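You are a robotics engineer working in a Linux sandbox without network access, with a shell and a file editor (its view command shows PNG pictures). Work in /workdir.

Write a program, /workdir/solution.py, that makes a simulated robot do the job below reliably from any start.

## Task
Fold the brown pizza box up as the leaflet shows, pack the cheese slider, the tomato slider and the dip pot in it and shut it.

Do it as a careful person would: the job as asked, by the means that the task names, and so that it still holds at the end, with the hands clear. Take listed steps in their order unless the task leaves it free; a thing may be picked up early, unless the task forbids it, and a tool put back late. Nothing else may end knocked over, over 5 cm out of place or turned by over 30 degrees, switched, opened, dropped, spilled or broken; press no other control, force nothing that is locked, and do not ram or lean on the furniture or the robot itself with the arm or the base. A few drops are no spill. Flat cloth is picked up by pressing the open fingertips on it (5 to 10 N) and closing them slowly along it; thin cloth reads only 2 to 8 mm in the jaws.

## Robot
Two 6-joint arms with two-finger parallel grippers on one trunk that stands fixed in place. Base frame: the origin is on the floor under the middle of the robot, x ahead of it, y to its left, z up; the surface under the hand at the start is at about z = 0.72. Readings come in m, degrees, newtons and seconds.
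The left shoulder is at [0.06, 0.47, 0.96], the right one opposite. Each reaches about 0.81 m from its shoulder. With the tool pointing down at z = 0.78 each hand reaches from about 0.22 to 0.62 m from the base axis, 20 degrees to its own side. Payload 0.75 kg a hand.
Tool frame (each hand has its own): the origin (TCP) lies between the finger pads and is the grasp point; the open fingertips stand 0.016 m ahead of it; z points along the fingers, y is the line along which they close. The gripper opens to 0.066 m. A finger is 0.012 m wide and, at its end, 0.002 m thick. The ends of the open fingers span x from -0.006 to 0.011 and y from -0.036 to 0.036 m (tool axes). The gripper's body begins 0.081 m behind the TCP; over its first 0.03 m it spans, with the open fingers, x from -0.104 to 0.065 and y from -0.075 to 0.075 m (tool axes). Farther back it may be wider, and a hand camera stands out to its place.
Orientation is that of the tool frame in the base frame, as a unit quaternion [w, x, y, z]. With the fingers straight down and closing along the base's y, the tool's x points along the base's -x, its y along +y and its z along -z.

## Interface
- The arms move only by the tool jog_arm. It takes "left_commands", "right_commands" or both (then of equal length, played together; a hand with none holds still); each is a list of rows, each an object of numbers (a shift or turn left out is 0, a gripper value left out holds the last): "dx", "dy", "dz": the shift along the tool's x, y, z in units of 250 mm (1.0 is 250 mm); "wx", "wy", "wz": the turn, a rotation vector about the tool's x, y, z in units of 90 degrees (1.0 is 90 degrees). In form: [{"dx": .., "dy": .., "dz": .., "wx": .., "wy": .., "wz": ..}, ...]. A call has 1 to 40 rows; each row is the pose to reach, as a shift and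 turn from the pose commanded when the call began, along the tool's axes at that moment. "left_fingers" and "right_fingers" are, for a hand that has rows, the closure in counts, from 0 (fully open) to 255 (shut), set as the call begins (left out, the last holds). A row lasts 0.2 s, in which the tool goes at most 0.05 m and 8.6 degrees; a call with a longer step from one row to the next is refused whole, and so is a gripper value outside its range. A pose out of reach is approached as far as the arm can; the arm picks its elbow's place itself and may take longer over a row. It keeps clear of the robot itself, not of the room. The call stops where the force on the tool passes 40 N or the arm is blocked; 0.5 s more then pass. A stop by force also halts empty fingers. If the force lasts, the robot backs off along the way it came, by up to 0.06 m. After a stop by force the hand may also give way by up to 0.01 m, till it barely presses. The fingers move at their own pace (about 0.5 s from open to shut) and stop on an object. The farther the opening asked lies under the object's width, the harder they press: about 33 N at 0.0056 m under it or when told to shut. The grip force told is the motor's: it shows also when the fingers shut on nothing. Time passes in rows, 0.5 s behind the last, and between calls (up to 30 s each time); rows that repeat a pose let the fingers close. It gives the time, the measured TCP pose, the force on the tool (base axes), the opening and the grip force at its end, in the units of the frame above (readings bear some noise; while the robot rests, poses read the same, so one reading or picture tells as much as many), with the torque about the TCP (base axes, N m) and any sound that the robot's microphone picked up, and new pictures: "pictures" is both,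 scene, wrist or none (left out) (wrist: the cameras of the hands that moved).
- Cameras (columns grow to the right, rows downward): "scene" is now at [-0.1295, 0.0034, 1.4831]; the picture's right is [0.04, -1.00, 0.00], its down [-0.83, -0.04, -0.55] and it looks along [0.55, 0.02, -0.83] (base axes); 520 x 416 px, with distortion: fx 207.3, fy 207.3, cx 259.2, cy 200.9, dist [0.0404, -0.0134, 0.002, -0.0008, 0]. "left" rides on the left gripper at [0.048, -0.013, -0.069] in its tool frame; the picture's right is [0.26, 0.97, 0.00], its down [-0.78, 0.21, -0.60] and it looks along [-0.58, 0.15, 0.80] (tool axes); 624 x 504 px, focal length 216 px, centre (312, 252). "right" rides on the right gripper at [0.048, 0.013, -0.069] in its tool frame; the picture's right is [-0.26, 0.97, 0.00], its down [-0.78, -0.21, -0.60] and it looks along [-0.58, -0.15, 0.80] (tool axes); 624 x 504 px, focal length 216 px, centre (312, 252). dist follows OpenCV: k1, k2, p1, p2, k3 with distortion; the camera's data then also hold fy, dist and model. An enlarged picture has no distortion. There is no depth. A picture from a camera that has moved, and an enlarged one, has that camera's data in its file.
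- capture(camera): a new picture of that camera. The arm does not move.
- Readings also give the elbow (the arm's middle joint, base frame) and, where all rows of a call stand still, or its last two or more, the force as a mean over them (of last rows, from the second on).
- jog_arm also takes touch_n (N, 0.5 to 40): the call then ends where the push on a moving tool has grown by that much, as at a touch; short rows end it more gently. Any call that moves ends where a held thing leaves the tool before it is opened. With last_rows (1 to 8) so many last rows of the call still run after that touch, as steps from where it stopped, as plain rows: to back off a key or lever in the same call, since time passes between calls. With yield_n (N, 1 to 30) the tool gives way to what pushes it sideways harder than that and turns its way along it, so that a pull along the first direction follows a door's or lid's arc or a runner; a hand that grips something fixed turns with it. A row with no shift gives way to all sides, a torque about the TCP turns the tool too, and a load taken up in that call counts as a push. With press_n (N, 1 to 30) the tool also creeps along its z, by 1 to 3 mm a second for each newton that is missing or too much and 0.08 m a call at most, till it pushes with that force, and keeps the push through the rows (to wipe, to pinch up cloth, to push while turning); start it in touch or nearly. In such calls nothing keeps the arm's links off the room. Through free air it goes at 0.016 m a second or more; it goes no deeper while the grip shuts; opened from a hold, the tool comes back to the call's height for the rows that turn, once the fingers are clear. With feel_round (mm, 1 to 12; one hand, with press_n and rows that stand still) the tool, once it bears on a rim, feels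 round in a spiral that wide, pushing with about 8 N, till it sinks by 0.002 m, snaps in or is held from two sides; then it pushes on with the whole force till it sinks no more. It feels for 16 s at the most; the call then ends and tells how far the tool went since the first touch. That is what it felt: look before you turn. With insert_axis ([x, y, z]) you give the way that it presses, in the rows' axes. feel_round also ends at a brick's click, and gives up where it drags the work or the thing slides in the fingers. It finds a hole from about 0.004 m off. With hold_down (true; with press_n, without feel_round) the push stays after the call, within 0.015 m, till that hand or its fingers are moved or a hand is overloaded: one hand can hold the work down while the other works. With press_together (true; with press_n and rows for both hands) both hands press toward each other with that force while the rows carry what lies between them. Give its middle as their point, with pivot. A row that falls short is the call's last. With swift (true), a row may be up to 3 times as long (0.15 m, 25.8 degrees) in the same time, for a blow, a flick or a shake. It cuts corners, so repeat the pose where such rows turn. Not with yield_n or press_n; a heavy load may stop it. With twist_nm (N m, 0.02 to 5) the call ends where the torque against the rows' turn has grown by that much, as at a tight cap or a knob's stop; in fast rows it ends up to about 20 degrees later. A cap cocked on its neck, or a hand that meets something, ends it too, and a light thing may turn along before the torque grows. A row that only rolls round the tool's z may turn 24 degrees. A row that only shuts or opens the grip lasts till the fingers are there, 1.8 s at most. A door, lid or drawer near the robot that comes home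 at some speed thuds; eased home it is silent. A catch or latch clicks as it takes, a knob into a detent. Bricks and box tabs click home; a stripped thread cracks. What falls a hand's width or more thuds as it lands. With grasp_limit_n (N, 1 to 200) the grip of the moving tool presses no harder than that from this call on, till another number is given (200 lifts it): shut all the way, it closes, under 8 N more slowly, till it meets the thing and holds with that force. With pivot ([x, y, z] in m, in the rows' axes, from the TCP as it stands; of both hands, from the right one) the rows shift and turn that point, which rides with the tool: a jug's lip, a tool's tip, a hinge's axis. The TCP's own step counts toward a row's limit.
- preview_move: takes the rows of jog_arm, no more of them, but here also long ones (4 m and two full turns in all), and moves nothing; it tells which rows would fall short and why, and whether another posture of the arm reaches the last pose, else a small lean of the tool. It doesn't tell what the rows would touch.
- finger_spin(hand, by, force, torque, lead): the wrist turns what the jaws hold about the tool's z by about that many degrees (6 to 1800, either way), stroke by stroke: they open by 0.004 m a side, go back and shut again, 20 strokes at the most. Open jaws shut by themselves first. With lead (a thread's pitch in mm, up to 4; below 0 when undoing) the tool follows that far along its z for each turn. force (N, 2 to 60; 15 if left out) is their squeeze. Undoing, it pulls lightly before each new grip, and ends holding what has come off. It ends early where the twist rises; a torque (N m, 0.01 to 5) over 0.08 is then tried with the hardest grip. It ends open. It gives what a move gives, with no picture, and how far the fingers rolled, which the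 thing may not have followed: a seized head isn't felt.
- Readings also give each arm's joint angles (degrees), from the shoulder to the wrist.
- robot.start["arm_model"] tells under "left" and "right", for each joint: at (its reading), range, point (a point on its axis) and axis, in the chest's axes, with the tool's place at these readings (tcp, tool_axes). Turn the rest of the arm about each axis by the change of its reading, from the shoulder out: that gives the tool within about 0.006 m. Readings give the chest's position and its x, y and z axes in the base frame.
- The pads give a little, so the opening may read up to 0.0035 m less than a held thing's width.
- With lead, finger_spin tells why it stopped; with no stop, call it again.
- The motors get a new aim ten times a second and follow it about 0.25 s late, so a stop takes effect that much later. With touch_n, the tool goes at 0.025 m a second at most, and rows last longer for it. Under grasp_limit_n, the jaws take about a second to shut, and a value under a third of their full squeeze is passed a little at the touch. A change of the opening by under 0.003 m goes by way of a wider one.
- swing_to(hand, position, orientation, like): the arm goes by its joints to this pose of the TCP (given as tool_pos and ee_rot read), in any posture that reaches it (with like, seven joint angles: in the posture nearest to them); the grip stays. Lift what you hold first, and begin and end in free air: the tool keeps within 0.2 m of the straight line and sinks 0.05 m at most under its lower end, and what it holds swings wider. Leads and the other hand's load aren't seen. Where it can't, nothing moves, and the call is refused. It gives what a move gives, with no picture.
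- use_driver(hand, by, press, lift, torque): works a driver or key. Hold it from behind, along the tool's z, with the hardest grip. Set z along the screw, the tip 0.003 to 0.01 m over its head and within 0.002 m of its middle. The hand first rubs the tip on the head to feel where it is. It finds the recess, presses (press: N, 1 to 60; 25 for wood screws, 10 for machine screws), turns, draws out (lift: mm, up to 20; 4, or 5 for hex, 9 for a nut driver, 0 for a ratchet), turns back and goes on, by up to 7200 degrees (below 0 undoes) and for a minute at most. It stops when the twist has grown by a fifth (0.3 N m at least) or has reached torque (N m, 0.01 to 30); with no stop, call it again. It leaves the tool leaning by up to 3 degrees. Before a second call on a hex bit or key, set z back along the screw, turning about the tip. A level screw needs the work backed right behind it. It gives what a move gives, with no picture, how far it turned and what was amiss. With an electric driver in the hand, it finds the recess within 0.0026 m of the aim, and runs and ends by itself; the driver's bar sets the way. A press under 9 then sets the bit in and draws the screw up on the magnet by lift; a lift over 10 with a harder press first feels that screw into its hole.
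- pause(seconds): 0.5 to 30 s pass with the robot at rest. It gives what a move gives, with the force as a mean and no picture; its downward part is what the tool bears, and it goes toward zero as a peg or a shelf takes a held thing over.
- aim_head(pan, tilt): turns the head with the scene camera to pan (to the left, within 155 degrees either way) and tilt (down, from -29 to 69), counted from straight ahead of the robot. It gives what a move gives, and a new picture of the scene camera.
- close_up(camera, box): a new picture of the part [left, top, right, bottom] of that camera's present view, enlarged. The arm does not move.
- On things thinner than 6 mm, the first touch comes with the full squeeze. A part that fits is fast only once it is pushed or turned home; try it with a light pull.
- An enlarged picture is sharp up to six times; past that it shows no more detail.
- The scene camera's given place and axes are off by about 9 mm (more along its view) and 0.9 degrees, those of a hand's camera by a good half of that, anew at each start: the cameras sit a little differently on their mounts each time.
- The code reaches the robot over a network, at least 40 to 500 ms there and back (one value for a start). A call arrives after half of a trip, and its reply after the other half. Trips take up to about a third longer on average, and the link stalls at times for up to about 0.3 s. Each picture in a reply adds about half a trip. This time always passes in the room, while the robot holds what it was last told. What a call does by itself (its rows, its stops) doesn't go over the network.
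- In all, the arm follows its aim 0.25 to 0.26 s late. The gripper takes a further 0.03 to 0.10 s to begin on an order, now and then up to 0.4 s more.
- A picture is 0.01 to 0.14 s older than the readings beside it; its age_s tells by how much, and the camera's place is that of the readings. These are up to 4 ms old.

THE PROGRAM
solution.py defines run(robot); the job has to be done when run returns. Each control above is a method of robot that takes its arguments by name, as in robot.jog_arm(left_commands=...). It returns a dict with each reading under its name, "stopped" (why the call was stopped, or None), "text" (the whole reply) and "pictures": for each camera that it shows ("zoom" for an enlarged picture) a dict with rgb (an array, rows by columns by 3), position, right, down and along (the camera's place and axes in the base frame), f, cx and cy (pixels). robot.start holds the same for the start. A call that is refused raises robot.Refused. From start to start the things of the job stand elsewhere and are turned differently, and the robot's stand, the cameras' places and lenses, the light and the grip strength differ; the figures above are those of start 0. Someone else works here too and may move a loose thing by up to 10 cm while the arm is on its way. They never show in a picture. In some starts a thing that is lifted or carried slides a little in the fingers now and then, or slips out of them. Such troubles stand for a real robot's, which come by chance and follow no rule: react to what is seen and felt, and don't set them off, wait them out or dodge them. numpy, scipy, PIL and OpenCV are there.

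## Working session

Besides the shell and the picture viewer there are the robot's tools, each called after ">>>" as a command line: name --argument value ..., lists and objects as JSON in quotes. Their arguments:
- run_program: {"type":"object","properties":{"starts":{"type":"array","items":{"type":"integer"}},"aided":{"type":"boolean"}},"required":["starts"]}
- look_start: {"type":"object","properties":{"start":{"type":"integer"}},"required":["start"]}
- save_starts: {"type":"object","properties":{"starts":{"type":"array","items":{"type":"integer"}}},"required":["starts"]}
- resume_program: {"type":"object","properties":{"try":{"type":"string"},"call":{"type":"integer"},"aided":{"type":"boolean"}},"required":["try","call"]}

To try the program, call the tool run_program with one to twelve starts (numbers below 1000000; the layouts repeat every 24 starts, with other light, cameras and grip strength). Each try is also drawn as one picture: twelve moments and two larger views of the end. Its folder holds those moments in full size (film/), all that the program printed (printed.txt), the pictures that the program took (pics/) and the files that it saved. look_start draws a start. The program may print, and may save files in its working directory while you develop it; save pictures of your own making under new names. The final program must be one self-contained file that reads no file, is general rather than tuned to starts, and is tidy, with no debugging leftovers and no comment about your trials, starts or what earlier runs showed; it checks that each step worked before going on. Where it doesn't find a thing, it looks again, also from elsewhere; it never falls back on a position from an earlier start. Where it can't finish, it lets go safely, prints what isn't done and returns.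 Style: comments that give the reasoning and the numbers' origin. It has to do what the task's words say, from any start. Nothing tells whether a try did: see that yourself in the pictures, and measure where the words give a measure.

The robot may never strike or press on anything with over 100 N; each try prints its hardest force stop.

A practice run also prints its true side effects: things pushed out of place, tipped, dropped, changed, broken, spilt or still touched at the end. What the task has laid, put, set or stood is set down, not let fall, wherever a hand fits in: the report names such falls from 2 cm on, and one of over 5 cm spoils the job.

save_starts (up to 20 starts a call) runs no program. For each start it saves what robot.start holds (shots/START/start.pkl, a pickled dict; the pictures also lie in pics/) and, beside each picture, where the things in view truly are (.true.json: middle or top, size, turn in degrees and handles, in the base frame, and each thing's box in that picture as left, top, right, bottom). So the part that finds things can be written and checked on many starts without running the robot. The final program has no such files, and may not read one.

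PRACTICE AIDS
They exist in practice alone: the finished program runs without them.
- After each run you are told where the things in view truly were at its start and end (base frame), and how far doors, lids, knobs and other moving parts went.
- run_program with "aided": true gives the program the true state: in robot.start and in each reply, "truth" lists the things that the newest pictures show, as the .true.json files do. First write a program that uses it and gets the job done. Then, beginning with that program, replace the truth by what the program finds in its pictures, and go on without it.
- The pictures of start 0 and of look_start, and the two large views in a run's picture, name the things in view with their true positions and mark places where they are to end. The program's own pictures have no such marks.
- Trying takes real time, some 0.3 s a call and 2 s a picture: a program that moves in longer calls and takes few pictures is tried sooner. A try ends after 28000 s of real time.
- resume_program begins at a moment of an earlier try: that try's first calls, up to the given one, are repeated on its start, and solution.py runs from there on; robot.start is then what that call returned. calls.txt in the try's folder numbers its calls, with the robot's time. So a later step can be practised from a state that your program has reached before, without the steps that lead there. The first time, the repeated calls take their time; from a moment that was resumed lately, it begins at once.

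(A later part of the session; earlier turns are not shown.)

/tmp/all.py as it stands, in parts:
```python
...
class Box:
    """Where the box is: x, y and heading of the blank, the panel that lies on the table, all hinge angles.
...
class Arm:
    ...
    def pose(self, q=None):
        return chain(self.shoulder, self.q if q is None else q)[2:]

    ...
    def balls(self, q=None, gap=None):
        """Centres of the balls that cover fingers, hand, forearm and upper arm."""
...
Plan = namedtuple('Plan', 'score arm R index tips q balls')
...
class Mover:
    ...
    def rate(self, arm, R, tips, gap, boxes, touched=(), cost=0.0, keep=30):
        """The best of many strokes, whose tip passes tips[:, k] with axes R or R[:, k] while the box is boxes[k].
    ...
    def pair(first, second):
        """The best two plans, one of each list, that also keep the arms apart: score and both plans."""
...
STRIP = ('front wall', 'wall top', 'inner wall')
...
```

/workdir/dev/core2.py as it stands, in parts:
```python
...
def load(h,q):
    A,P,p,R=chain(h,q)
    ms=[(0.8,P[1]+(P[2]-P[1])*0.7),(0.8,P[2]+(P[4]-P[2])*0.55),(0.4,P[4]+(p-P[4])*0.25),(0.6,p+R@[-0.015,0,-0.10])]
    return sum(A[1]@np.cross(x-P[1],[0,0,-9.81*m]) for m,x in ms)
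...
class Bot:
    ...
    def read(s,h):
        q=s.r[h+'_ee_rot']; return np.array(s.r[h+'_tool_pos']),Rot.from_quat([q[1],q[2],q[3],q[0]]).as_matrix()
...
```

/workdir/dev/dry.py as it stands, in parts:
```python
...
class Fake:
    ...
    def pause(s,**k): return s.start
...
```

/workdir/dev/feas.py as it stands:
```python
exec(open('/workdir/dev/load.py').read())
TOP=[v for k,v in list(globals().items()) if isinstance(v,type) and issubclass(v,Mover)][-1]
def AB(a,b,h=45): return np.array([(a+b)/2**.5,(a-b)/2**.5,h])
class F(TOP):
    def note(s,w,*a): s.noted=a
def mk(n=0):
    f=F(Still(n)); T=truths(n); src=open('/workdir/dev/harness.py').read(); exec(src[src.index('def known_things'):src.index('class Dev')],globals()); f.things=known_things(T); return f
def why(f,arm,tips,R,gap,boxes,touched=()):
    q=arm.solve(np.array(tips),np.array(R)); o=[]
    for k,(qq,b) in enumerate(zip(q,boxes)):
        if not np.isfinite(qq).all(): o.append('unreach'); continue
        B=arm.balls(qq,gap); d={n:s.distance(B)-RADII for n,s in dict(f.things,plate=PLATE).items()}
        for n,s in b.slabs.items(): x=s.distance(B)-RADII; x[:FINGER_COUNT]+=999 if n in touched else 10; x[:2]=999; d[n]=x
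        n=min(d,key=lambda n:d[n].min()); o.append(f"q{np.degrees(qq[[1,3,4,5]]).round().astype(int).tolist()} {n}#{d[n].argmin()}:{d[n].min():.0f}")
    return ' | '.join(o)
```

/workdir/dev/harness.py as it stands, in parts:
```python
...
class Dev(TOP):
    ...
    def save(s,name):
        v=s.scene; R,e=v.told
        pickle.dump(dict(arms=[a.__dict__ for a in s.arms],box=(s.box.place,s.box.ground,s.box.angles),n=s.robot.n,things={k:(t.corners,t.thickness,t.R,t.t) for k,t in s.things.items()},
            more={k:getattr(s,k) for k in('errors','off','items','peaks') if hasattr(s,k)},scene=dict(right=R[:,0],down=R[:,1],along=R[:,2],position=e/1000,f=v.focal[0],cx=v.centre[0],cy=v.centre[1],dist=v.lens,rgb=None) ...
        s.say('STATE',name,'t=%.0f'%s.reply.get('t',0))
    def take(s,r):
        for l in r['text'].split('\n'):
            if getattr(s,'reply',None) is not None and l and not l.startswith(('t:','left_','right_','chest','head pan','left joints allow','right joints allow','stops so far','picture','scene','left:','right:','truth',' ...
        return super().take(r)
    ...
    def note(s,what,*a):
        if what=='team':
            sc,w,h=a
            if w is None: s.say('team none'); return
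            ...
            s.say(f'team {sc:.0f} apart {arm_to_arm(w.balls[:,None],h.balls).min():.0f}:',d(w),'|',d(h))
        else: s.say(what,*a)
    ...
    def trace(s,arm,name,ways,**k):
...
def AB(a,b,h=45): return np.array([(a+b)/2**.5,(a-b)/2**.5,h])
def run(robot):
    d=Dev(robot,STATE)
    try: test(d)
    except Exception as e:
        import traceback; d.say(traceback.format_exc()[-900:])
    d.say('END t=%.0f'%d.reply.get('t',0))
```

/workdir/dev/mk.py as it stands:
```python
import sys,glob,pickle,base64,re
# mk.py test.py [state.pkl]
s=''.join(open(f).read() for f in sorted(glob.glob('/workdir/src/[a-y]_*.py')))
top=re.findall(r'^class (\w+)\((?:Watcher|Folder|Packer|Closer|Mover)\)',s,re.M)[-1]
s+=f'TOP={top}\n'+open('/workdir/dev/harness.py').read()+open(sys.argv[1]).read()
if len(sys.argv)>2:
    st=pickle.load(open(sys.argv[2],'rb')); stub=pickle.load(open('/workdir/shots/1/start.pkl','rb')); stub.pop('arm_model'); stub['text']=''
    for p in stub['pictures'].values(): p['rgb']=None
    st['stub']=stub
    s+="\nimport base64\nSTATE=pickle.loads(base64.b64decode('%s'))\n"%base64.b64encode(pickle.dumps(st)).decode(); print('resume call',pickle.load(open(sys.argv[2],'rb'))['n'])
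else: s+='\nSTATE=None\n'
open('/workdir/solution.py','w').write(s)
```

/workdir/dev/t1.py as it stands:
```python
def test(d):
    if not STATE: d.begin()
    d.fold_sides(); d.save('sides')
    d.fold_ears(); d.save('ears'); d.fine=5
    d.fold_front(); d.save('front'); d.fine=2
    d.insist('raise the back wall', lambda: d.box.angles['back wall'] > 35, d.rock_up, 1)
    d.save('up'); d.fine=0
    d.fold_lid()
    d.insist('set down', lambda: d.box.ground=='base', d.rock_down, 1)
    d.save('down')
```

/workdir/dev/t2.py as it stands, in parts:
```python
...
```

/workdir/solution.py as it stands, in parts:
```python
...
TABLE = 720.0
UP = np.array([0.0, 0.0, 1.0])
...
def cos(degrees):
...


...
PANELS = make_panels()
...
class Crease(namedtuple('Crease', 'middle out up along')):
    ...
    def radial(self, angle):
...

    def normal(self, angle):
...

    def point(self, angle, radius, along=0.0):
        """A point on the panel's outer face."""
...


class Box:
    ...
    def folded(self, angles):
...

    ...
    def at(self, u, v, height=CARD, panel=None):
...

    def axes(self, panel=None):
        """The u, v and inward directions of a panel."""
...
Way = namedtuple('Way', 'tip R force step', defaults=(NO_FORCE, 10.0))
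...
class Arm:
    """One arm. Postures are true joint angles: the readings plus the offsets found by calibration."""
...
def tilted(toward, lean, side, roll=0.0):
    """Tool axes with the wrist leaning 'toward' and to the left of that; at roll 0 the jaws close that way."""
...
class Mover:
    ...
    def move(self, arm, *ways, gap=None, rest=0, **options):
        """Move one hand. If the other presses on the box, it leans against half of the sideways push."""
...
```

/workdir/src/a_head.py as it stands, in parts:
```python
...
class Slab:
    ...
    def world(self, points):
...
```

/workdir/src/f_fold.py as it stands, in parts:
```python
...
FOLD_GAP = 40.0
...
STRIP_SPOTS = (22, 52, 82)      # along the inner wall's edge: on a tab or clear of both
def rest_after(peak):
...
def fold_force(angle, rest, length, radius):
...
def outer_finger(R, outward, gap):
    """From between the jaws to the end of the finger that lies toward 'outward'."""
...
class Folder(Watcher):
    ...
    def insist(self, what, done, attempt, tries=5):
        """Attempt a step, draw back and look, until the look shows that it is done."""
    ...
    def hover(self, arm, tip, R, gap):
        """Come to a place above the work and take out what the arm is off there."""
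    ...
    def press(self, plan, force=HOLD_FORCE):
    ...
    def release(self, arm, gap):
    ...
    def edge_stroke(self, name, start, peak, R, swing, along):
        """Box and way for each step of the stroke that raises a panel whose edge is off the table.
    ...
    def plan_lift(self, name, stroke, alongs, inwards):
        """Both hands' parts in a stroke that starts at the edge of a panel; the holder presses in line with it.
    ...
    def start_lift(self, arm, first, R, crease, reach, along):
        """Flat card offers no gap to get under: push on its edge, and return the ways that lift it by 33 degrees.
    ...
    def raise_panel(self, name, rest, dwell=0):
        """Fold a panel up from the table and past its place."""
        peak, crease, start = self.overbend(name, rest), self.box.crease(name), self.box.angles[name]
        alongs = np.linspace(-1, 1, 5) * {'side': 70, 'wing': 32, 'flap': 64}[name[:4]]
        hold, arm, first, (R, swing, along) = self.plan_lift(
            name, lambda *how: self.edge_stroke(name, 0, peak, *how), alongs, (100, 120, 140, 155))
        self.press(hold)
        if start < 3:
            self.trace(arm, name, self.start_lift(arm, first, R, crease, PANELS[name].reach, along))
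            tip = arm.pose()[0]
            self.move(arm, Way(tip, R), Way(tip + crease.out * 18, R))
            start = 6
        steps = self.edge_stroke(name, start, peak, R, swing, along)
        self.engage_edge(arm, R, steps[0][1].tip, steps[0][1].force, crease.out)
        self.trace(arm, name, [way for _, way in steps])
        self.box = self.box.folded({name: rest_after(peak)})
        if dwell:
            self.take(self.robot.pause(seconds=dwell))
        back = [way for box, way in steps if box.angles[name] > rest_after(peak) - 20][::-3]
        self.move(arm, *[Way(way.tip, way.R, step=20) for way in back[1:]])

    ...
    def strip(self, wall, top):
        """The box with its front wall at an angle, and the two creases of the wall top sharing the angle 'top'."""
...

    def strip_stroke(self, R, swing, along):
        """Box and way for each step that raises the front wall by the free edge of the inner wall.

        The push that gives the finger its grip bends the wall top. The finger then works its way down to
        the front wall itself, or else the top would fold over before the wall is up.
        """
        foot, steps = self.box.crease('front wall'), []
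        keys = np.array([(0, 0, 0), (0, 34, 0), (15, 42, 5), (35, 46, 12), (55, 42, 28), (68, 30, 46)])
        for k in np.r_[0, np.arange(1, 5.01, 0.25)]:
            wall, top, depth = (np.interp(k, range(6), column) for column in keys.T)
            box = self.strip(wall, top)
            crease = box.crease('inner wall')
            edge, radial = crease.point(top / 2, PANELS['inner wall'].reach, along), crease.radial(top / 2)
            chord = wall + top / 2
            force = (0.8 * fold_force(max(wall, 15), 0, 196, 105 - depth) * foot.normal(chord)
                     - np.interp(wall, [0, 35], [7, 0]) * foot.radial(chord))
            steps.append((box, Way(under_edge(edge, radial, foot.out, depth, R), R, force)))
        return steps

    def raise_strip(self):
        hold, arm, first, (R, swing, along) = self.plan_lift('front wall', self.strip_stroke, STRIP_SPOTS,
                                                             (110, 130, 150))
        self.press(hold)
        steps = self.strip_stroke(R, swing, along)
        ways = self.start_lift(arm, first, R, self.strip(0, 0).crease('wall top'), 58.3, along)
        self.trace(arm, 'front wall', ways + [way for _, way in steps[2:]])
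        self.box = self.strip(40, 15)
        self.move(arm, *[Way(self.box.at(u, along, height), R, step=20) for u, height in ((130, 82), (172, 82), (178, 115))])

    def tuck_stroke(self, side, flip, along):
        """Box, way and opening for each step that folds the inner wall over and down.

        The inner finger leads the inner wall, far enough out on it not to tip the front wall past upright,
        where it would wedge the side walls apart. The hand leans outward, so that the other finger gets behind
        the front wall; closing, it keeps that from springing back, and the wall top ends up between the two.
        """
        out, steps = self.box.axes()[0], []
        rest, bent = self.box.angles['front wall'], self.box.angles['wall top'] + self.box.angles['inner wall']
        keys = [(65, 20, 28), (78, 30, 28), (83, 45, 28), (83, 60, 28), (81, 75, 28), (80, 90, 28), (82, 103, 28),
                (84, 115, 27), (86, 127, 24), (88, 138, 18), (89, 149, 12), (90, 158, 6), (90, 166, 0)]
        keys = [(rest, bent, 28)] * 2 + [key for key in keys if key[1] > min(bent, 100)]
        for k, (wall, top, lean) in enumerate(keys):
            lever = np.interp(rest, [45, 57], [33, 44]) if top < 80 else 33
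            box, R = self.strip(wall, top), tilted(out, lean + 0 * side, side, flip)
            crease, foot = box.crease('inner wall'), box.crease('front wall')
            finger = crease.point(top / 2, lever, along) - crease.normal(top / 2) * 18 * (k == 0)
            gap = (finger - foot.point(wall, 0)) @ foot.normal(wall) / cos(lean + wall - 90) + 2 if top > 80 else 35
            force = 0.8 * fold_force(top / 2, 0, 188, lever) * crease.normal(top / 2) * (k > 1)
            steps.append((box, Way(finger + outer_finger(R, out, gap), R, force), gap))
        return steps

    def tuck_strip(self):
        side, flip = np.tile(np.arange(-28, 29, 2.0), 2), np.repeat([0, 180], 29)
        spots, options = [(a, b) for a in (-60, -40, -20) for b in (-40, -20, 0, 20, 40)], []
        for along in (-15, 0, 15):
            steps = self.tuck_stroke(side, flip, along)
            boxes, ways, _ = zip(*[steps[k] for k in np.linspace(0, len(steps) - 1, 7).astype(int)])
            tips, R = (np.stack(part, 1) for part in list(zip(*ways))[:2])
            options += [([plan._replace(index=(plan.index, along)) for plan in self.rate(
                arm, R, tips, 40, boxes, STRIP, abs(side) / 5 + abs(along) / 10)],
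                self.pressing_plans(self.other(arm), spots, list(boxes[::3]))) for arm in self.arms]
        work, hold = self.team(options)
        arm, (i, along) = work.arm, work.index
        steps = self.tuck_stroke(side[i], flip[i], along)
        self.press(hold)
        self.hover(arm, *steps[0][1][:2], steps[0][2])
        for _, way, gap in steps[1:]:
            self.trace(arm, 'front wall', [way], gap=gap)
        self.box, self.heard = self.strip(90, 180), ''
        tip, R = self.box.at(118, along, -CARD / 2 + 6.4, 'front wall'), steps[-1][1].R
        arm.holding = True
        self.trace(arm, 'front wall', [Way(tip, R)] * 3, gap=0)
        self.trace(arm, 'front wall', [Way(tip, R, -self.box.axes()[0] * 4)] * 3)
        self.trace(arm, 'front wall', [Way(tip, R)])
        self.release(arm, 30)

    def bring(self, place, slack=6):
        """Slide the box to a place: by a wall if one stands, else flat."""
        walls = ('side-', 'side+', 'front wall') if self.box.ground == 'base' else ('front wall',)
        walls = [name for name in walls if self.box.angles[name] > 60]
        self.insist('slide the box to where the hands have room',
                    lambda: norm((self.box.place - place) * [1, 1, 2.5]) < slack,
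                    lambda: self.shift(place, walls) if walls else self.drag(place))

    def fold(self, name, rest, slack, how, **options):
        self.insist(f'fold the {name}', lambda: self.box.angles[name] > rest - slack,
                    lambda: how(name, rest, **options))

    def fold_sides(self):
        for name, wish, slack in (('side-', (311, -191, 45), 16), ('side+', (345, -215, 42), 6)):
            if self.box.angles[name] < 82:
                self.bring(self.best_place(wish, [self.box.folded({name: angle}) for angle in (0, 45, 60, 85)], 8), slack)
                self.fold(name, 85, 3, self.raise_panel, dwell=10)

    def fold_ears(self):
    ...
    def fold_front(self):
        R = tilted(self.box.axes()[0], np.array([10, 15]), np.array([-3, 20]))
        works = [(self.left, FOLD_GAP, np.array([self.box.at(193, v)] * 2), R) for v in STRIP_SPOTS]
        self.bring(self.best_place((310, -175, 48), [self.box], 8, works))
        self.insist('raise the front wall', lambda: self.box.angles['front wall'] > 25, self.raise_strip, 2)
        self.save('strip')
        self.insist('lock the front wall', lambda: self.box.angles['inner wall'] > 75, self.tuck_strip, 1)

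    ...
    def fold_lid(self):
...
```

```bash
cd /workdir; python3 - <<'E'
import re
p='src/f_fold.py'; s=open(p).read()
a=s.index("    def strip_stroke("); b=s.index("    def tuck_stroke(")
s=s[:a]+'''    def strip_stroke(self, R, swing, along):
        """Box and way for each step that raises the front wall, from the free edge of the inner wall on.

        A push out there would fold the wall top over before the wall is up. So as soon as that edge is off
        the table, the finger goes in under it to the wall itself.
        """
        steps = []
        for top in (0, 34):
            box = self.strip(0, top)
            crease = box.crease('inner wall')
            edge = crease.point(top / 2, PANELS['inner wall'].reach, along)
            steps.append((box, Way(edge - outer_finger(R, self.box.axes()[0], FOLD_GAP), R)))
        wall = self.edge_stroke('front wall', max(self.box.angles['front wall'], 28), 89, R, 0 * swing, along)
        return steps + [(self.strip(box.angles['front wall'], 20), way) for box, way in wall]

    def raise_strip(self):
        hold, arm, first, (R, swing, along) = self.plan_lift('front wall', self.strip_stroke, STRIP_SPOTS,
                                                             (110, 130, 150))
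        self.press(hold)
        ways, out = [way for _, way in self.strip_stroke(R, swing, along)[2:]], self.box.axes()[0]
        edge = self.box.at(204.8, along, 0, 'inner wall')
        if edge[2] < TABLE + 5:
            start = self.start_lift(arm, first, R, self.strip(0, 0).crease('wall top'), 58.3, along)
        else:
            beside = edge - outer_finger(R, out, FOLD_GAP) + out * 12
            self.hover(arm, beside + UP * 15, R, FOLD_GAP)
            start = [Way(beside - UP * min(edge[2] - TABLE - 1, 20), R)]
        self.trace(arm, 'front wall', start + [ways[0]._replace(force=-3 * out, step=7)] + ways[1:])
        self.box = self.strip(rest_after(89), 15)
        self.take(self.robot.pause(seconds=12))
        tip = ways[-1].tip
        self.move(arm, *[Way(tip + out * ahead + UP * up, R, step=15) for ahead, up in ((35, 5), (65, 35), (70, 70))])

'''+s[b:]
s=s.replace('''            lever = np.interp(rest, [45, 57], [33, 44]) if top < 80 else 33
            box, R = self.strip(wall, top), tilted(out, lean + 0 * side, side, flip)
            crease, foot = box.crease('inner wall'), box.crease('front wall')
            finger = crease.point(top / 2, lever, along) - crease.normal(top / 2) * 18 * (k == 0)
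            gap = (finger - foot.point(wall, 0)) @ foot.normal(wall) / cos(lean + wall - 90) + 2 if top > 80 else 35
            force = 0.8 * fold_force(top / 2, 0, 188, lever) * crease.normal(top / 2) * (k > 1)
''','''            box, R = self.strip(wall, top), tilted(out, lean + 0 * side, side, flip)
            crease, foot = box.crease('inner wall'), box.crease('front wall')
            finger = crease.point(top / 2, 34, along)
            if k < 2:       # down beside the free edge, then in under it
                finger += out * (18 * crease.radial(top / 2) @ out + 12) + UP * 25 * (k == 0)
            gap = (finger - foot.point(wall, 0)) @ foot.normal(wall) / cos(lean + wall - 90) + 2 if top > 80 else 50
            force = 0.8 * fold_force(top / 2, 0, 188, 34) * crease.normal(top / 2) * (k > 1)
''')
s=s.replace("lambda: self.box.angles['front wall'] > 25, self.raise_strip, 2)","lambda: self.box.angles['front wall'] > 42, self.raise_strip, 3)")
s=s.replace("self.trace(arm, name, [way for _, way in steps])\n        self.box = self.box.folded({name: rest_after(peak) - 3})","self.trace(arm, name, [way for _, way in steps], gap=0, grasp_limit_n=200)\n        self.box = self.box.folded({name: rest_after(peak) - 3})")
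open(p,'w').write(s)
p='dev/harness.py'; s=open(p).read()
s=s.replace("def run(robot):\n    d=Dev(robot,STATE)","""def run(robot):
    global STATE
    if STATE:
        q=np.radians([np.delete(robot.start[n+'_joint angles'],2)*Arm(n).signs for n in('left','right')])
        STATE=min(STATE,key=lambda st:abs(np.array([a['read'] for a in st['arms']])-q).sum())
    d=Dev(robot,STATE)""")
open(p,'w').write(s)
open('dev/mk.py','w').write('''import sys,glob,pickle,base64,re
# mk.py test.py [state.pkl ...]
s=''.join(open(f).read() for f in sorted(glob.glob('/workdir/src/[a-y]_*.py')))
top=re.findall(r'^class (\\w+)\\((?:Watcher|Folder|Packer|Closer|Mover|Tracker|Finder)\\)',s,re.M)[-1]
s+=f'TOP={top}\\n'+open('/workdir/dev/harness.py').read()+open(sys.argv[1]).read()
if len(sys.argv)>2:
    stub=pickle.load(open('/workdir/shots/1/start.pkl','rb')); stub.pop('arm_model'); stub['text']=''
    for p in stub['pictures'].values(): p['rgb']=None
    S=[dict(pickle.load(open(f,'rb')),stub=stub) for f in sys.argv[2:]]
    s+="\\nimport base64\\nSTATE=pickle.loads(base64.b64decode('%s'))\\n"%base64.b64encode(pickle.dumps(S)).decode(); print('resume call',[st['n'] for st in S])
else: s+='\\nSTATE=None\\n'
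open('/workdir/solution.py','w').write(s)
''')
open('dev/t2.py','w').write('''def test(d):
    d.fine=4; d.both=False
    d.fold_front(); d.save('front'); d.fine=2
    d.insist('raise the back wall', lambda: d.box.angles['back wall'] > 35, d.rock_up, 1)
    d.save('up'); d.fine=0
    d.fold_lid()
    d.insist('set down', lambda: d.box.ground=='base', d.rock_down, 1)
    d.save('down')
''')
E
cat dev/crash.py; python3 dev/mk.py dev/t1.py; python3 dev/dry.py 20 11 2>&1 | cut -c1-150 | tail -62
```

```text
# runs solution.py against an ideal kinematic robot, to catch crashes before a remote run
import sys,os,pickle,copy
src=open('/workdir/solution.py').read(); G={}; exec(compile(src,'/workdir/solution.py','exec'),G); globals().update(G)
os.makedirs('/tmp/dry',exist_ok=True); os.chdir('/tmp/dry')
class Ideal:
    Refused=RuntimeError
    def __init__(s):
        s.start=pickle.load(open('/workdir/shots/%s/start.pkl'%(sys.argv[1] if len(sys.argv)>1 else 1),'rb')); s.r=dict(s.start,text='',truth=[]); s.arms={h:Arm(h) for h in('left','right')}; s.pose={}
        for k,h in enumerate(s.arms):
            w,x,y,z=s.r[h+'_ee_rot']; s.put(h,*(STATE['arms'][k]['sent'] if STATE else (np.array(s.r[h+'_tool_pos'])*1000,Rotation.from_quat([x,y,z,w]).as_matrix())))
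    def put(s,h,p,R):
        s.pose[h]=p,R; a=s.arms[h]; q=a.solve(p+R@TIP,R)
        if not np.isfinite(q).all(): print('command out of reach',h); return
        s.r[h+'_tool_pos']=list(p/1000); s.r[h+'_ee_rot']=list(np.roll(Rotation.from_matrix(R).as_quat(),1)); s.r[h+'_joint angles']=list(np.insert(np.degrees(q*a.signs),2,0))
    def jog_arm(s,**k):
        for h in s.arms:
            if h+'_commands' in k:
                c=k[h+'_commands'][-1]; p,R=s.pose[h]; s.put(h,p+R@[c['dx'],c['dy'],c['dz']]*250,R@turn(np.array([c['wx'],c['wy'],c['wz']])*np.pi/2))
            if h+'_fingers' in k: s.r[h+'_finger_gap']=np.interp(k[h+'_fingers'],[0,80,160,255],[.066,.045,.024,.002])
        s.r['t']+=0.9+0.2*max(len(k.get(h+'_commands',[])) for h in s.arms); return dict(s.r)
    def pause(s,seconds): s.r['t']+=seconds; return dict(s.r)
    def aim_head(s,**k): return dict(s.r)
    def capture(s,camera): return dict(s.r)
    def close_up(s,camera,box): return dict(s.r,pictures={'zoom':s.start['pictures']['scene']})
G['Dev'].look=lambda s,angles={},*a,**k: setattr(s,'box',s.box.folded(angles))
G['run'](Ideal()); L=open('log.txt').read().split('\n'); print('\n'.join(l[:200] for l in L[-int(os.environ.get('N',12)):]))
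== layout 20
-- cal t=64 cpu 1
team 85 apart 42: l 25 at [120 130] z [-4 -38] | r 30 at [-75 -40] z [-11 -4]
team 85 apart 37: r 28 at [35 -141] z [23 30] | l 27 at [35 58] z [-32 -38]
hold 32 right
team 75 apart 31: l 16 at [35 141] z [-24 -30] | r 30 at [15 -24] z [3 16]
-- sides t=183 cpu 9
hold 31 right
team 70 apart 119: r 19 at [-129 101] z [10 -9] | l 20 at [178 82] z [9 -63]
hold 31 right
team 87 apart 36: l 27 at [130 101] z [-19 -14] | r 30 at [-40 -40] z [6 3]
team 85 apart 59: r 24 at [132 -101] z [-33 19] | l 31 at [193 82] z [1 -20]
team 91 apart 141: r 30 at [-127 -100] z [0 5] | l 31 at [178 82] z [-3 -19]
-- ears t=343 cpu 11
hold 30 right
team 61 apart 39: l 5 at [194 82] z [-35 -25] | r 26 at [-38 62] z [-8 40]
-- strip t=394 cpu 13
team 77 apart 30: l 22 at [192 15] z [0 -37] | r 26 at [-20 -40] z [15 20]
-- front t=431 cpu 14
hold 28 right
-- up t=462 cpu 14
team 84 apart 32: r 29 at [-248 -124] z [27 22] | l 24 at [-228 63] z [-9 -48]
-- wing- t=503 cpu 18
team 49 apart 32: r 19 at [-355 -32] z [21 26] | l 0 at [-220 -12] z [-18 -69]
-- flap t=544 cpu 20
hold 29 right
team 72 apart 32: l 11 at [-216 124] z [-34 -27] | r 30 at [-236 -48] z [7 -1]
-- wing+ t=605 cpu 24
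down [525. -40.  43.] [477.6 -71.6  43.7] [ 382.9 -134.9   45.2] [43, 47, 36, 30, 11, 11, 17, 12]
hold 23 right
-- down t=630 cpu 25
== layout 11
-- cal t=54 cpu 25
team 89 apart 141: l 28 at [175 75] z [-31 -14] | r 31 at [-70 -130] z [5 4]
team 79 apart 64: r 23 at [35 -140] z [-25 17] | l 27 at [35 58] z [-16 -42]
hold 29 right
team 71 apart 36: l 14 at [35 141] z [-34 -35] | r 27 at [15 -59] z [8 -4]
-- sides t=171 cpu 31
hold 30 right
team 63 apart 116: r 19 at [-129 101] z [10 -9] | l 13 at [165 82] z [-7 -50]
hold 29 right
team 86 apart 52: l 26 at [130 101] z [-19 -14] | r 30 at [-40 -40] z [3 15]
team 85 apart 30: r 25 at [127 -100] z [-0 5] | l 30 at [178 82] z [-8 -20]
team 91 apart 166: r 31 at [-127 -100] z [-0 5] | l 30 at [193 82] z [16 -29]
-- ears t=336 cpu 34
hold 30 right
team 59 apart 40: l 2 at [194 82] z [-36 -25] | r 27 at [-38 62] z [-8 35]
-- strip t=389 cpu 35
team 75 apart 31: l 21 at [192 15] z [-0 -37] | r 24 at [-60 -20] z [5 5]
-- front t=427 cpu 36
hold 26 right
-- up t=459 cpu 37
team 80 apart 86: r 27 at [-232 -124] z [25 17] | l 24 at [-212 63] z [2 -66]
-- wing- t=500 cpu 40
team 57 apart 51: r 18 at [-355 -32] z [20 33] | l 9 at [-180 -12] z [-10 -65]
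-- flap t=541 cpu 42
hold 28 right
team 72 apart 31: l 13 at [-216 125] z [-23 -30] | r 29 at [-216 -28] z [18 28]
-- wing+ t=601 cpu 46
down [525. -40.  43.] [477.6 -71.5  43.7] [ 382.9 -134.5   45.1] [37, 47, 36, 29, 11, 18, 12, 12]
hold 26 right
-- down t=622 cpu 46
```

```bash
cd /workdir; cat dev/load.py; cat > /tmp/w.py <<'E'
exec(open('/workdir/dev/feas.py').read())
f=mk(20); f.box=Box((318,-180,48),angles={k:86 for k in PANELS if k[:4]=='side' or 'ear' in k})
out=f.box.axes()[0]
for lean,side,flip in((15,16,0),(15,16,180),(15,26,0),(15,26,180),(21,18,0),(21,18,180)):
  for along in (82,52):
    R=tilted(out,np.array([float(lean)]),np.array([float(side)]),flip); st=f.strip_stroke(R,np.zeros(1),along); st=[st[k] for k in(0,1,2,5,8,-1)]
    print(lean,side,flip,along,why(f,f.left,[w.tip[0] for b,w in st],[w.R[0] for b,w in st],40,[b for b,w in st],STRIP))
E
python3 /tmp/w.py
```

```text
import glob,pickle,json,sys,time
_src=''.join(open(f).read() for f in sorted(glob.glob('/workdir/src/[a-y]_*.py')))
open('/tmp/all.py','w').write(_src); exec(compile(_src,'/tmp/all.py','exec'))
np.set_printoptions(precision=1,suppress=True,linewidth=170)
from PIL import Image
class Still:
    def __init__(s,n): s.start=pickle.load(open(f'/workdir/shots/{n}/start.pkl','rb'))
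def truths(n):
    T={}
    for f in glob.glob(f'/workdir/shots/{n}/pics/*.true.json'):
        for t in json.load(open(f))['things']: T.setdefault(t['name'],t)
    return T
15 16 0 82 q[48, -21, 35, 6] side+#20:49 | q[45, -19, 38, 2] side+#9:65 | q[49, -16, 37, -6] front ear+#5:8 | q[48, -15, 38, -8] front ear+#3:5 | q[47, -14, 40, -11] inner wall#23:10 | q[48, -12, 41, -15] front ear+#2:18
15 16 0 52 q[53, -19, 40, 3] tray#1:49 | q[50, -18, 43, 0] tray#0:57 | q[54, -15, 42, -8] front ear+#5:5 | q[53, -14, 44, -9] front ear+#3:5 | q[53, -13, 45, -11] inner wall#23:10 | q[53, -12, 47, -15] front ear+#2:16
15 16 180 82 q[47, -22, 34, -174] side+#25:49 | q[44, -20, 37, -177] side+#6:64 | q[48, -17, 35, 174] front ear+#4:7 | q[47, -15, 37, 172] front ear+#2:4 | q[46, -14, 38, 169] inner wall#22:13 | q[47, -12, 40, 166] front ear+#3:18
15 16 180 52 q[52, -20, 39, -176] side+#19:47 | q[49, -18, 42, -179] tray#1:58 | q[53, -15, 41, 173] front ear+#4:5 | q[52, -14, 42, 171] front ear+#2:3 | q[52, -13, 44, 169] inner wall#16:5 | q[52, -12, 46, 165] inner wall#17:14
15 26 0 82 q[45, -31, 19, 14] side+#14:50 | q[41, -25, 22, 7] side+#7:64 | q[45, -16, 20, -7] front ear+#5:7 | q[44, -14, 22, -10] front ear+#3:4 | q[43, -11, 23, -14] inner wall#17:16 | q[44, -8, 25, -19] front ear+#2:17
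15 26 0 52 q[49, -25, 23, 9] side+#20:46 | q[45, -21, 26, 4] inner wall#26:51 | q[49, -14, 25, -8] front ear+#5:5 | q[48, -13, 27, -11] front ear+#3:3 | q[48, -11, 28, -14] inner wall#23:3 | q[48, -8, 30, -19] inner wall#22:12
15 26 180 82 q[44, -32, 18, -164] side+#25:49 | q[40, -26, 21, -172] side+#6:63 | q[45, -17, 19, 174] front ear+#4:6 | q[43, -14, 21, 170] front ear+#2:3 | q[43, -11, 22, 166] inner wall#22:10 | q[43, -8, 24, 160] front ear+#3:17
15 26 180 52 q[49, -26, 22, -170] side+#19:46 | q[45, -22, 25, -175] tray#1:58 | q[49, -15, 24, 172] front ear+#4:4 | q[48, -13, 25, 169] front ear+#2:3 | q[47, -11, 27, 166] inner wall#16:7 | q[48, -8, 29, 161] inner wall#17:11
21 18 0 82 q[48, -34, 34, 17] side+#20:61 | q[44, -31, 36, 13] inner wall#26:65 | q[48, -29, 34, 4] front ear+#3:12 | q[46, -27, 35, 2] front ear+#3:9 | q[46, -25, 36, -1] inner wall#23:10 | q[46, -23, 37, -6] front ear+#2:19
21 18 0 52 q[52, -30, 38, 13] tray#1:50 | q[49, -28, 41, 9] tray#0:57 | q[53, -25, 39, 1] front ear+#3:9 | q[52, -24, 40, -1] front ear+#3:8 | q[51, -23, 41, -4] inner wall#28:10 | q[52, -21, 42, -7] front ear+#2:17
21 18 180 82 q[47, -35, 33, -162] side+#25:61 | q[43, -32, 35, -166] side+#6:71 | q[47, -29, 32, -175] front ear+#2:11 | q[46, -28, 34, -178] front ear+#2:9 | q[45, -26, 35, 179] inner wall#22:13 | q[45, -24, 36, 175] front ear+#3:19
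21 18 180 52 q[52, -31, 37, -166] tray#0:51 | q[48, -29, 40, -170] tray#1:58 | q[52, -26, 37, -178] inner wall#15:7 | q[51, -25, 39, 179] inner wall#15:6 | q[50, -23, 40, 177] inner wall#16:5 | q[51, -21, 41, 173] front ear+#3:16
```

```bash
cd /workdir; python3 - <<'E'
p='src/f_fold.py'; s=open(p).read()
a=s.index("        steps = []\n        for top in (0, 34):"); b=s.index("    def raise_strip(")
s=s[:a]+'''        foot, steps = self.box.crease('front wall'), []
        walls = np.linspace(max(self.box.angles['front wall'], 22), 89, 12)
        for wall, top, lever in [(0, 0, 51.5), (0, 34, 51.5)] + [(wall, 22, 6) for wall in walls]:
            box = self.strip(wall, top)
            finger = box.crease('inner wall').point(top / 2, lever, along)
            steps.append((box, Way(finger - outer_finger(R, foot.out, FOLD_GAP), R,
                                   0.8 * fold_force(wall, 0, 196, 68) * foot.normal(wall))))
        return steps

'''+s[b:]
s=s.replace("A push out there would fold the wall top over before the wall is up. So as soon as that edge is off\n        the table, the finger goes in under it to the wall itself.","A push out there would fold the wall top over before the wall is up. So as soon as that edge is off\n        the table, the finger goes in under it, as near to the wall top as lets the other finger clear the ears.")
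open(p,'w').write(s)
E
python3 /tmp/w.py | cut -c1-260 | head -8; python3 dev/mk.py dev/t2.py runs/037_start20/state_ears.pkl runs/037_start11/state_ears.pkl; N=8 python3 dev/crash.py
```

```text
15 16 0 82 q[48, -21, 35, 6] side+#20:49 | q[45, -19, 38, 2] side+#9:65 | q[46, -17, 38, -4] front ear+#3:25 | q[45, -15, 40, -7] front ear+#3:27 | q[44, -14, 42, -10] inner wall#23:35 | q[45, -11, 44, -16] front ear+#2:35
15 16 0 52 q[53, -19, 40, 3] tray#1:49 | q[50, -18, 43, 0] tray#0:57 | q[52, -15, 43, -6] front ear+#3:24 | q[50, -14, 46, -8] inner wall#26:24 | q[50, -13, 48, -11] inner wall#26:21 | q[51, -11, 50, -16] inner wall#27:30
15 16 180 82 q[47, -22, 34, -174] side+#25:49 | q[44, -20, 37, -177] side+#6:64 | q[45, -17, 37, 176] side+#4:25 | q[44, -16, 39, 173] side+#2:25 | q[43, -14, 41, 170] inner wall#16:30 | q[44, -12, 43, 164] side+#3:33
15 16 180 52 q[52, -20, 39, -176] side+#19:47 | q[49, -18, 42, -179] tray#1:58 | q[51, -16, 42, 175] front ear+#2:23 | q[49, -14, 44, 172] front ear+#2:24 | q[49, -13, 46, 169] inner wall#16:30 | q[50, -11, 49, 164] front ear+#3:32
15 26 0 82 q[45, -31, 19, 14] side+#14:50 | q[41, -25, 22, 7] side+#7:64 | q[43, -18, 21, -4] side+#5:25 | q[41, -15, 24, -8] side+#3:25 | q[40, -11, 26, -13] inner wall#23:28 | q[41, -7, 28, -21] side+#2:33
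15 26 0 52 q[49, -25, 23, 9] side+#20:46 | q[45, -21, 26, 4] inner wall#26:51 | q[47, -16, 26, -5] front ear+#3:23 | q[45, -13, 28, -9] front ear+#3:24 | q[45, -11, 30, -13] inner wall#28:25 | q[46, -7, 33, -20] front ear+#2:32
15 26 180 82 q[44, -32, 18, -164] side+#25:49 | q[40, -26, 21, -172] side+#6:63 | q[42, -19, 20, 177] side+#4:24 | q[40, -15, 22, 172] side+#2:23 | q[40, -12, 25, 167] inner wall#22:33 | q[40, -6, 27, 159] plate#30:29
15 26 180 52 q[49, -26, 22, -170] side+#19:46 | q[45, -22, 25, -175] tray#1:58 | q[46, -16, 25, 175] front ear+#2:23 | q[45, -14, 27, 171] inner wall#15:21 | q[44, -11, 29, 167] inner wall#16:20 | q[45, -7, 32, 160] inner wall#17:29
resume call [193, 231]Traceback (most recent call last):
  File "/workdir/dev/crash.py", line 26, in <module>
    G['run'](Ideal()); L=open('log.txt').read().split('\n'); print('\n'.join(l[:200] for l in L[-int(os.environ.get('N',12)):]))
             ~~~~~^^
  File "/workdir/dev/crash.py", line 10, in __init__
    w,x,y,z=s.r[h+'_ee_rot']; s.put(h,*(STATE['arms'][k]['sent'] if STATE else (np.array(s.r[h+'_tool_pos'])*1000,Rotation.from_quat([x,y,z,w]).as_matrix())))
                                        ~~~~~^^^^^^^^
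TypeError: list indices must be integers or slices, not str
```

```bash
cd /workdir; sed -i "s/STATE\['arms'\]/STATE[0]['arms']/" dev/crash.py; N=8 python3 dev/crash.py
```

```text
Failed to fold the flap (there is no room for both hands), looking again.
343   wing+ l tip [-195 47 25] err [21 -4 -7] ff [0 -5 -6] F [-0 1 -0] gap 40.0 grip 0.0
346 STATE wing+ t=310
346 down [525. -40.  43.] [477.8 -71.9  43.6] [ 383.3 -135.8   44.8] [37, 47, 36, 29, 12, 18, 13, 12]
346 hold 26 right
350   pinch r tip [17 15 155] err [4 -1 6] ff [0 0 0] F [-0 -0 1] gap 2.0 grip 0.1
354 STATE down t=329
354 END t=329
```

>>> resume_program --try "037_start20" --call 193 --aided true

```text
start 20: the program ran to its end; ended at 536 s after 54 calls; force stops 0; side effects: none; picture: runs/038_start20/film.png
truly, at the start (base frame, m): brown pizza box middle [0.327, -0.247, 0.721], turned 114.0 degrees; cheese slider middle [0.594, 0.038, 0.745], turned -45.0 degrees; brown pizza box inside top [0.325, -0.247, 0.723], turned 114.0 degrees; tomato slider middle [0.656, 0.101, 0.745], turned -5.0 degrees; dip pot middle [0.532, -0.024, 0.738], turned -45.0 degrees; brown pizza box front wall middle [0.436, -0.199, 0.721], turned to -0.0 degrees (shut 90.0, open 0.0); brown pizza box wall top middle [0.464, -0.186, 0.721], turned to -0.0 degrees (shut 90.0, open 0.0); brown pizza box right front ear middle [0.384, -0.086, 0.721], turned to -0.0 degrees (shut 90.0, open 0.0); brown pizza box right side middle [0.276, -0.133, 0.721], turned to 0.0 degrees (shut 90.0, open 0.0); brown pizza box inner wall middle [0.492, -0.174, 0.721], turned to -0.0 degrees (shut 90.0, open 0.0); brown pizza box left front ear middle [0.484, -0.313, 0.721], turned to -0.0 degrees (shut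 90.0, open 0.0); brown pizza box left side middle [0.377, -0.36, 0.721], turned to 0.0 degrees (shut 90.0, open 0.0); brown pizza box back wall middle [0.217, -0.295, 0.721], turned to -0.0 degrees (shut 90.0, open 0.0); brown pizza box left back ear middle [0.269, -0.408, 0.721], turned to 0.0 degrees (shut 90.0, open 0.0); order tray middle [0.594, 0.038, 0.724], turned -45.0 degrees; pizza box leaflet middle [0.449, -0.538, 0.853], turned -141.0 degrees
truly, at the end (base frame, m): brown pizza box middle [0.321, -0.179, 0.721], turned 137.0 degrees; cheese slider middle [0.595, 0.039, 0.745], turned -45.0 degrees; brown pizza box inside top [0.32, -0.18, 0.723], turned 137.0 degrees; tomato slider middle [0.657, 0.101, 0.745], turned -5.0 degrees; dip pot middle [0.533, -0.023, 0.738], turned -45.0 degrees; brown pizza box inner wall middle [0.39, -0.104, 0.784], turned to 63.9 degrees (shut 90.0, open 0.0); brown pizza box wall top middle [0.406, -0.087, 0.769], turned to 35.9 degrees (shut 90.0, open 0.0); brown pizza box front wall middle [0.395, -0.099, 0.743], turned to 52.3 degrees (shut 90.0, open 0.0); brown pizza box left back ear middle [0.311, -0.291, 0.75], turned to 87.4 degrees (shut 90.0, open 0.0); brown pizza box right front ear middle [0.331, -0.067, 0.751], turned to 89.1 degrees (shut 90.0, open 0.0); brown pizza box left side middle [0.393, -0.245, 0.749], turned to 87.7 degrees (shut 90.0, open 0.0); brown pizza box left front ear middle [0.432, -0.16, 0.75], turned to 89.3 degrees (shut 90.0, open 0.0); brown pizza box back wall middle [0.241, -0.267, 0.722], turned to 0.1 degrees (shut 90.0, open 0.0); brown pizza box right back ear middle [0.21, -0.199, 0.751], turned to 86.5 degrees (shut 90.0, open 0.0); brown pizza box right side middle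 [0.249, -0.113, 0.749], turned to 86.6 degrees (shut 90.0, open 0.0); brown pizza box lid middle [0.163, -0.351, 0.722], turned to -0.1 degrees (shut 90.0, open 0.0)
truly, parts that move: brown pizza box front wall turns from 90 (shut) to 0 (open) degrees: -0 at the start, -1.1 to 91.1 on the way, 52.3 at the end; brown pizza box wall top turns from 90 (shut) to 0 (open) degrees: -0 at the start, -0.4 to 65.5 on the way, 35.9 at the end; brown pizza box right front ear turns from 90 (shut) to 0 (open) degrees: -0 at the start, -24.2 to 155.3 on the way, 89.1 at the end; brown pizza box right side turns from 90 (shut) to 0 (open) degrees: 0 at the start, -0.1 to 145 on the way, 86.6 at the end; brown pizza box inner wall turns from 90 (shut) to 0 (open) degrees: -0 at the start, -0 to 115.2 on the way, 63.9 at the end; brown pizza box left front ear turns from 90 (shut) to 0 (open) degrees: -0 at the start, -27.9 to 154.8 on the way, 89.3 at the end; brown pizza box left side turns from 90 (shut) to 0 (open) degrees: 0 at the start, -0.1 to 146.9 on the way, 87.7 at the end; brown pizza box back wall turns from 90 (shut) to 0 (open) degrees: -0 at the start, -0.3 to 0.2 on the way, 0.1 at the end
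```

```bash
cd /workdir; cut -c1-170 $(ls -d runs/*|tail -1)/log.txt
```

```text
193 hold 30 right
197   pinch r tip [4 -99 33] err [0 -1 0] ff [0 0 0] F [1 -1 4] gap 2.2 grip 14.6
203    T look [ 319.1 -179.6   46.7]  BE+=87 BE-=87 FE+=86 FE-=86 S+=83 S-=86
203 team 73 apart 31: l 20 at [194 82] z [-26 -26] | r 23 at [-18 82] z [-9 63]
210   FW=3 WT=1 IW=1 S+=83 S-=86 l tip [184 88 12] err [-1 1 -1] ff [-10 0 -1] F [9 2 0] gap 41.9 grip 4.1
211   FW=3 WT=7 IW=7 S+=83 S-=86 l tip [181 88 26] err [-1 2 1] ff [-9 0 -2] F [14 -2 -1] gap 42.6 grip 5.9
212   FW=3 WT=14 IW=14 S+=83 S-=86 l tip [177 88 36] err [0 2 0] ff [-9 -0 -4] F [13 -1 0] gap 42.6 grip 6.0
213   FW=25 WT=26 IW=23 S+=83 S-=86 l tip [131 84 51] err [8 2 -2] ff [-1 -0 1] F [4 2 -3] gap 40.7 grip 1.8
214   FW=57 WT=23 IW=20 S+=83 S-=86 l tip [101 82 75] err [2 0 6] ff [-2 0 1] F [4 1 -1] gap 40.6 grip 1.4
215   FW=90 WT=18 IW=15 S+=83 S-=86 l tip [66 86 78] err [-6 4 4] ff [-3 -0 0] F [5 6 3] gap 40.3 grip 1.2
221    T look [ 319.8 -178.7   46.4]  BE+=87 BE-=87 FE+=92 FE-=93 FW=51 IW=12 S+=83 S-=86 WT=13
221 STATE strip t=504
221 team 73 apart 29: l 21 at [177 15] z [-0 -37] | r 23 at [-40 -40] z [-10 18]
227   FW=51 WT=13 IW=12 S+=83 S-=86 l tip [170 17 70] err [-7 2 -1] ff [0 0 0] F [0 -1 1] gap 50.0 grip 0.1
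228   FW=89 WT=14 IW=13 S+=83 S-=86 l tip [103 20 80] err [-12 5 -3] ff [-2 0 -1] F [3 8 2] gap 49.8 grip 0.0
229   FW=91 WT=22 IW=19 S+=83 S-=86 l tip [93 19 75] err [-6 4 -3] ff [-2 -0 -1] F [4 9 2] gap 49.7 grip 0.1
230   FW=91 WT=30 IW=26 S+=83 S-=86 l tip [87 18 70] err [-5 3 -3] ff [-2 -0 -2] F [5 9 5] gap 49.7 grip 0.0
231   FW=91 WT=36 IW=29 S+=83 S-=86 l tip [83 18 65] err [-5 3 -1] ff [-1 -0 -3] F [4 10 6] gap 50.0 grip 0.0
232   FW=91 WT=51 IW=29 S+=83 S-=86 l tip [78 18 58] err [-6 3 -1] ff [-1 0 -3] F [3 10 6] gap 45.1 grip 0.1
233   FW=91 WT=58 IW=32 S+=84 S-=85 l tip [77 16 52] err [-4 1 3] ff [0 -0 -3] F [4 11 8] gap 45.4 grip 0.5
234   FW=91 WT=55 IW=47 S+=84 S-=85 l tip [75 15 47] err [-3 -0 6] ff [1 -0 -4] F [2 6 9] gap 44.0 grip 1.4
235   FW=91 WT=57 IW=65 S+=86 S-=87 l tip [76 13 38] err [-2 -2 4] ff [2 -0 -3] F [1 6 7] gap 40.6 grip 1.6
236   FW=90 WT=59 IW=78 S+=86 S-=87 l tip [79 12 34] err [0 -3 4] ff [3 -0 -3] F [0 8 6] gap 36.3 grip 1.2
237   FW=88 WT=62 IW=86 S+=87 S-=87 l tip [82 12 32] err [1 -3 5] ff [4 0 -2] F [0 8 7] gap 30.9 grip 1.2
238   FW=89 WT=62 IW=93 S+=87 S-=87 l tip [83 12 31] err [-0 -3 6] ff [4 -0 -2] F [-0 7 6] gap 25.8 grip 2.2
239   FW=89 WT=63 IW=99 S+=87 S-=87 l tip [83 12 31] err [-2 -3 6] ff [5 0 -1] F [-1 6 5] gap 21.6 grip 2.2
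240   FW=90 WT=66 IW=114 S+=88 S-=88 l tip [87 13 30] err [-1 -2 2] ff [0 0 0] F [-6 -14 0] gap 8.3 grip 23.2
241   FW=90 WT=65 IW=115 S+=88 S-=88 l tip [86 14 30] err [-2 -1 2] ff [-4 0 0] F [8 6 -1] gap 8.3 grip 23.4
242   FW=90 WT=65 IW=115 S+=88 S-=88 l tip [86 15 30] err [-2 -0 2] ff [0 0 0] F [2 7 -0] gap 8.3 grip 22.8
247    T look [ 318.7 -178.5   47.2]  BE+=86 BE-=87 FE+=89 FE-=89 FW=52 IW=64 S+=87 S-=88 WT=36
247 Traceback (most recent call last):
  File "solution.py", line 1526, in run
    try: test(d)
         ~~~~^^^
  File "solution.py", line 1532, in test
    d.fold_front(); d.save('front'); d.fine=2
    ~~~~~~~~~~~~^^
  File "solution.py", line 1370, in fold_front
    self.insist('lock the front wall', lambda: self.box.angles['inner wall'] > 75, self.tuck_strip, 1)
    ~~~~~~~~~~~^^^^^^^^^^^^^^^^^^^^^^^^^^^^^^^^^^^^^^^^^^^^^^^^^^^^^^^^^^^^^^^^^^^^^^^^^^^^^^^^^^^^^^^
  File "solution.py", line 945, in insist
    raise GiveUp(f'could not {what}')
<run_path>.GiveUp: could not lock the front wall

247 END t=535
```

```bash
cd /workdir; python3 - <<'E'
p='src/f_fold.py'; s=open(p).read()
a=s.index("        self.box, self.heard = self.strip(90, 180), ''"); b=s.index("    def bring(")
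s=s[:a]+'''        self.box, self.heard = self.strip(90, 180), ''
        self.seat_tabs(arm, along, steps[-1][1].R)
        self.release(arm, 30)

    def seat_tabs(self, arm, along, R):
        tip = self.box.at(88.1, along, 36)
        arm.holding = True
        self.trace(arm, 'front wall', [Way(tip, R)] * 2, gap=12)
        self.trace(arm, 'front wall', [Way(tip, R)] * 4, gap=0, grasp_limit_n=14)
        for z, f in ((32, 8), (26, 14), (20, 18)):
            self.trace(arm, 'front wall', [Way(self.box.at(88.1, along, z), R, -UP * f)] * 2)
        self.trace(arm, 'front wall', [Way(self.box.at(88.1, along, 22), R)] * 2)
        other, n = self.other(arm), 600
        top = tilted(self.box.axes()[0], self.rng.uniform(-5, 15, n), self.rng.uniform(-35, 35, n), self.rng.choice([90, -90], n))
        tips = self.box.slabs['base'].world(np.c_[np.full(n, 86), self.rng.uniform(-75, 75, n), np.full(n, 60)])
        plans = self.rate(other, top, tips[:, None], 0, [self.box], [*STRIP, 'front ear+', 'front ear-'], keep=300)
        score, _, plan = self.pair([Plan(0, arm, R, 0, tip[None], arm.q[None], arm.balls(arm.q[None]))], plans)
        self.note('team', score, plan, plan)
        tip, R = other.pose()
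        self.move(other, Way(tip, R), Way(tip + UP * 80, R, step=25))
        self.hover(other, plan.tips[0] + UP * 18, plan.R, 0)
        for f in (0, 6, 12, 18, 24, 0):
            self.trace(other, 'front wall', [Way(plan.tips[0], plan.R, -UP * f, 6)] * 2)
        self.move(other, Way(plan.tips[0] + UP * 25, plan.R))

'''+s[b:]
open(p,'w').write(s)
E
sed -i 's/d.fine=4; d.both=False/d.fine=4; d.both=True/; s/d.fold_front(); d.save(.front.); d.fine=2/d.insist("lock", lambda: d.box.angles["inner wall"] > 75 and d.box.angles["front wall"] > 80, d.tuck_strip, 1); d.save("front"); d.fine=2; d.both=False/' dev/t2.py; python3 dev/mk.py dev/t2.py runs/038_start20/state_strip.pkl; N=200 python3 dev/crash.py | head -34 | tail -18
```

```text
resume call [221]
242    l tip [90 27 16] err [2 12 -16] ff [0 0 -8] F [-0 1 0] gap 2.0 grip 0.0
243    l tip [92 31 2] err [4 16 -24] ff [0 0 -14] F [-0 1 0] gap 2.0 grip 0.0
244    l tip [93 35 -10] err [5 20 -30] ff [0 0 -18] F [-0 1 0] gap 2.0 grip 0.0
245    l tip [86 12 41] err [-2 -3 19] ff [0 0 0] F [-0 1 0] gap 2.0 grip 0.0
245 team none
246 Traceback (most recent call last):
  File "/workdir/solution.py", line 1543, in run
    try: test(d)
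         ~~~~^^^
  File "/workdir/solution.py", line 1549, in test
    d.insist("lock", lambda: d.box.angles["inner wall"] > 75 and d.box.angles["front wall"] > 80, d.tuck_strip, 1); d.save("front"); d.fine=2; d.both=False
    ~~~~~~~~^^^^^^^^^^^^^^^^^^^^^^^^^^^^^^^^^^^^^^^^^^^^^^^^^^^^^^^^^^^^^^^^^^^^^^^^^^^^^^^^^^^^^^^^^^^^^^^^^^^^^^
  File "/workdir/solution.py", line 938, in insist
    attempt()
    ~~~~~~~^^
  File "/workdir/solution.py", line 1328, in tuck_strip
    self.seat_tabs(arm, along, steps[-1][1].R)
    ~~~~~~~~~~~~~~^^^^^^^^^^^^^^^^^^^^^^^^^^^^
```

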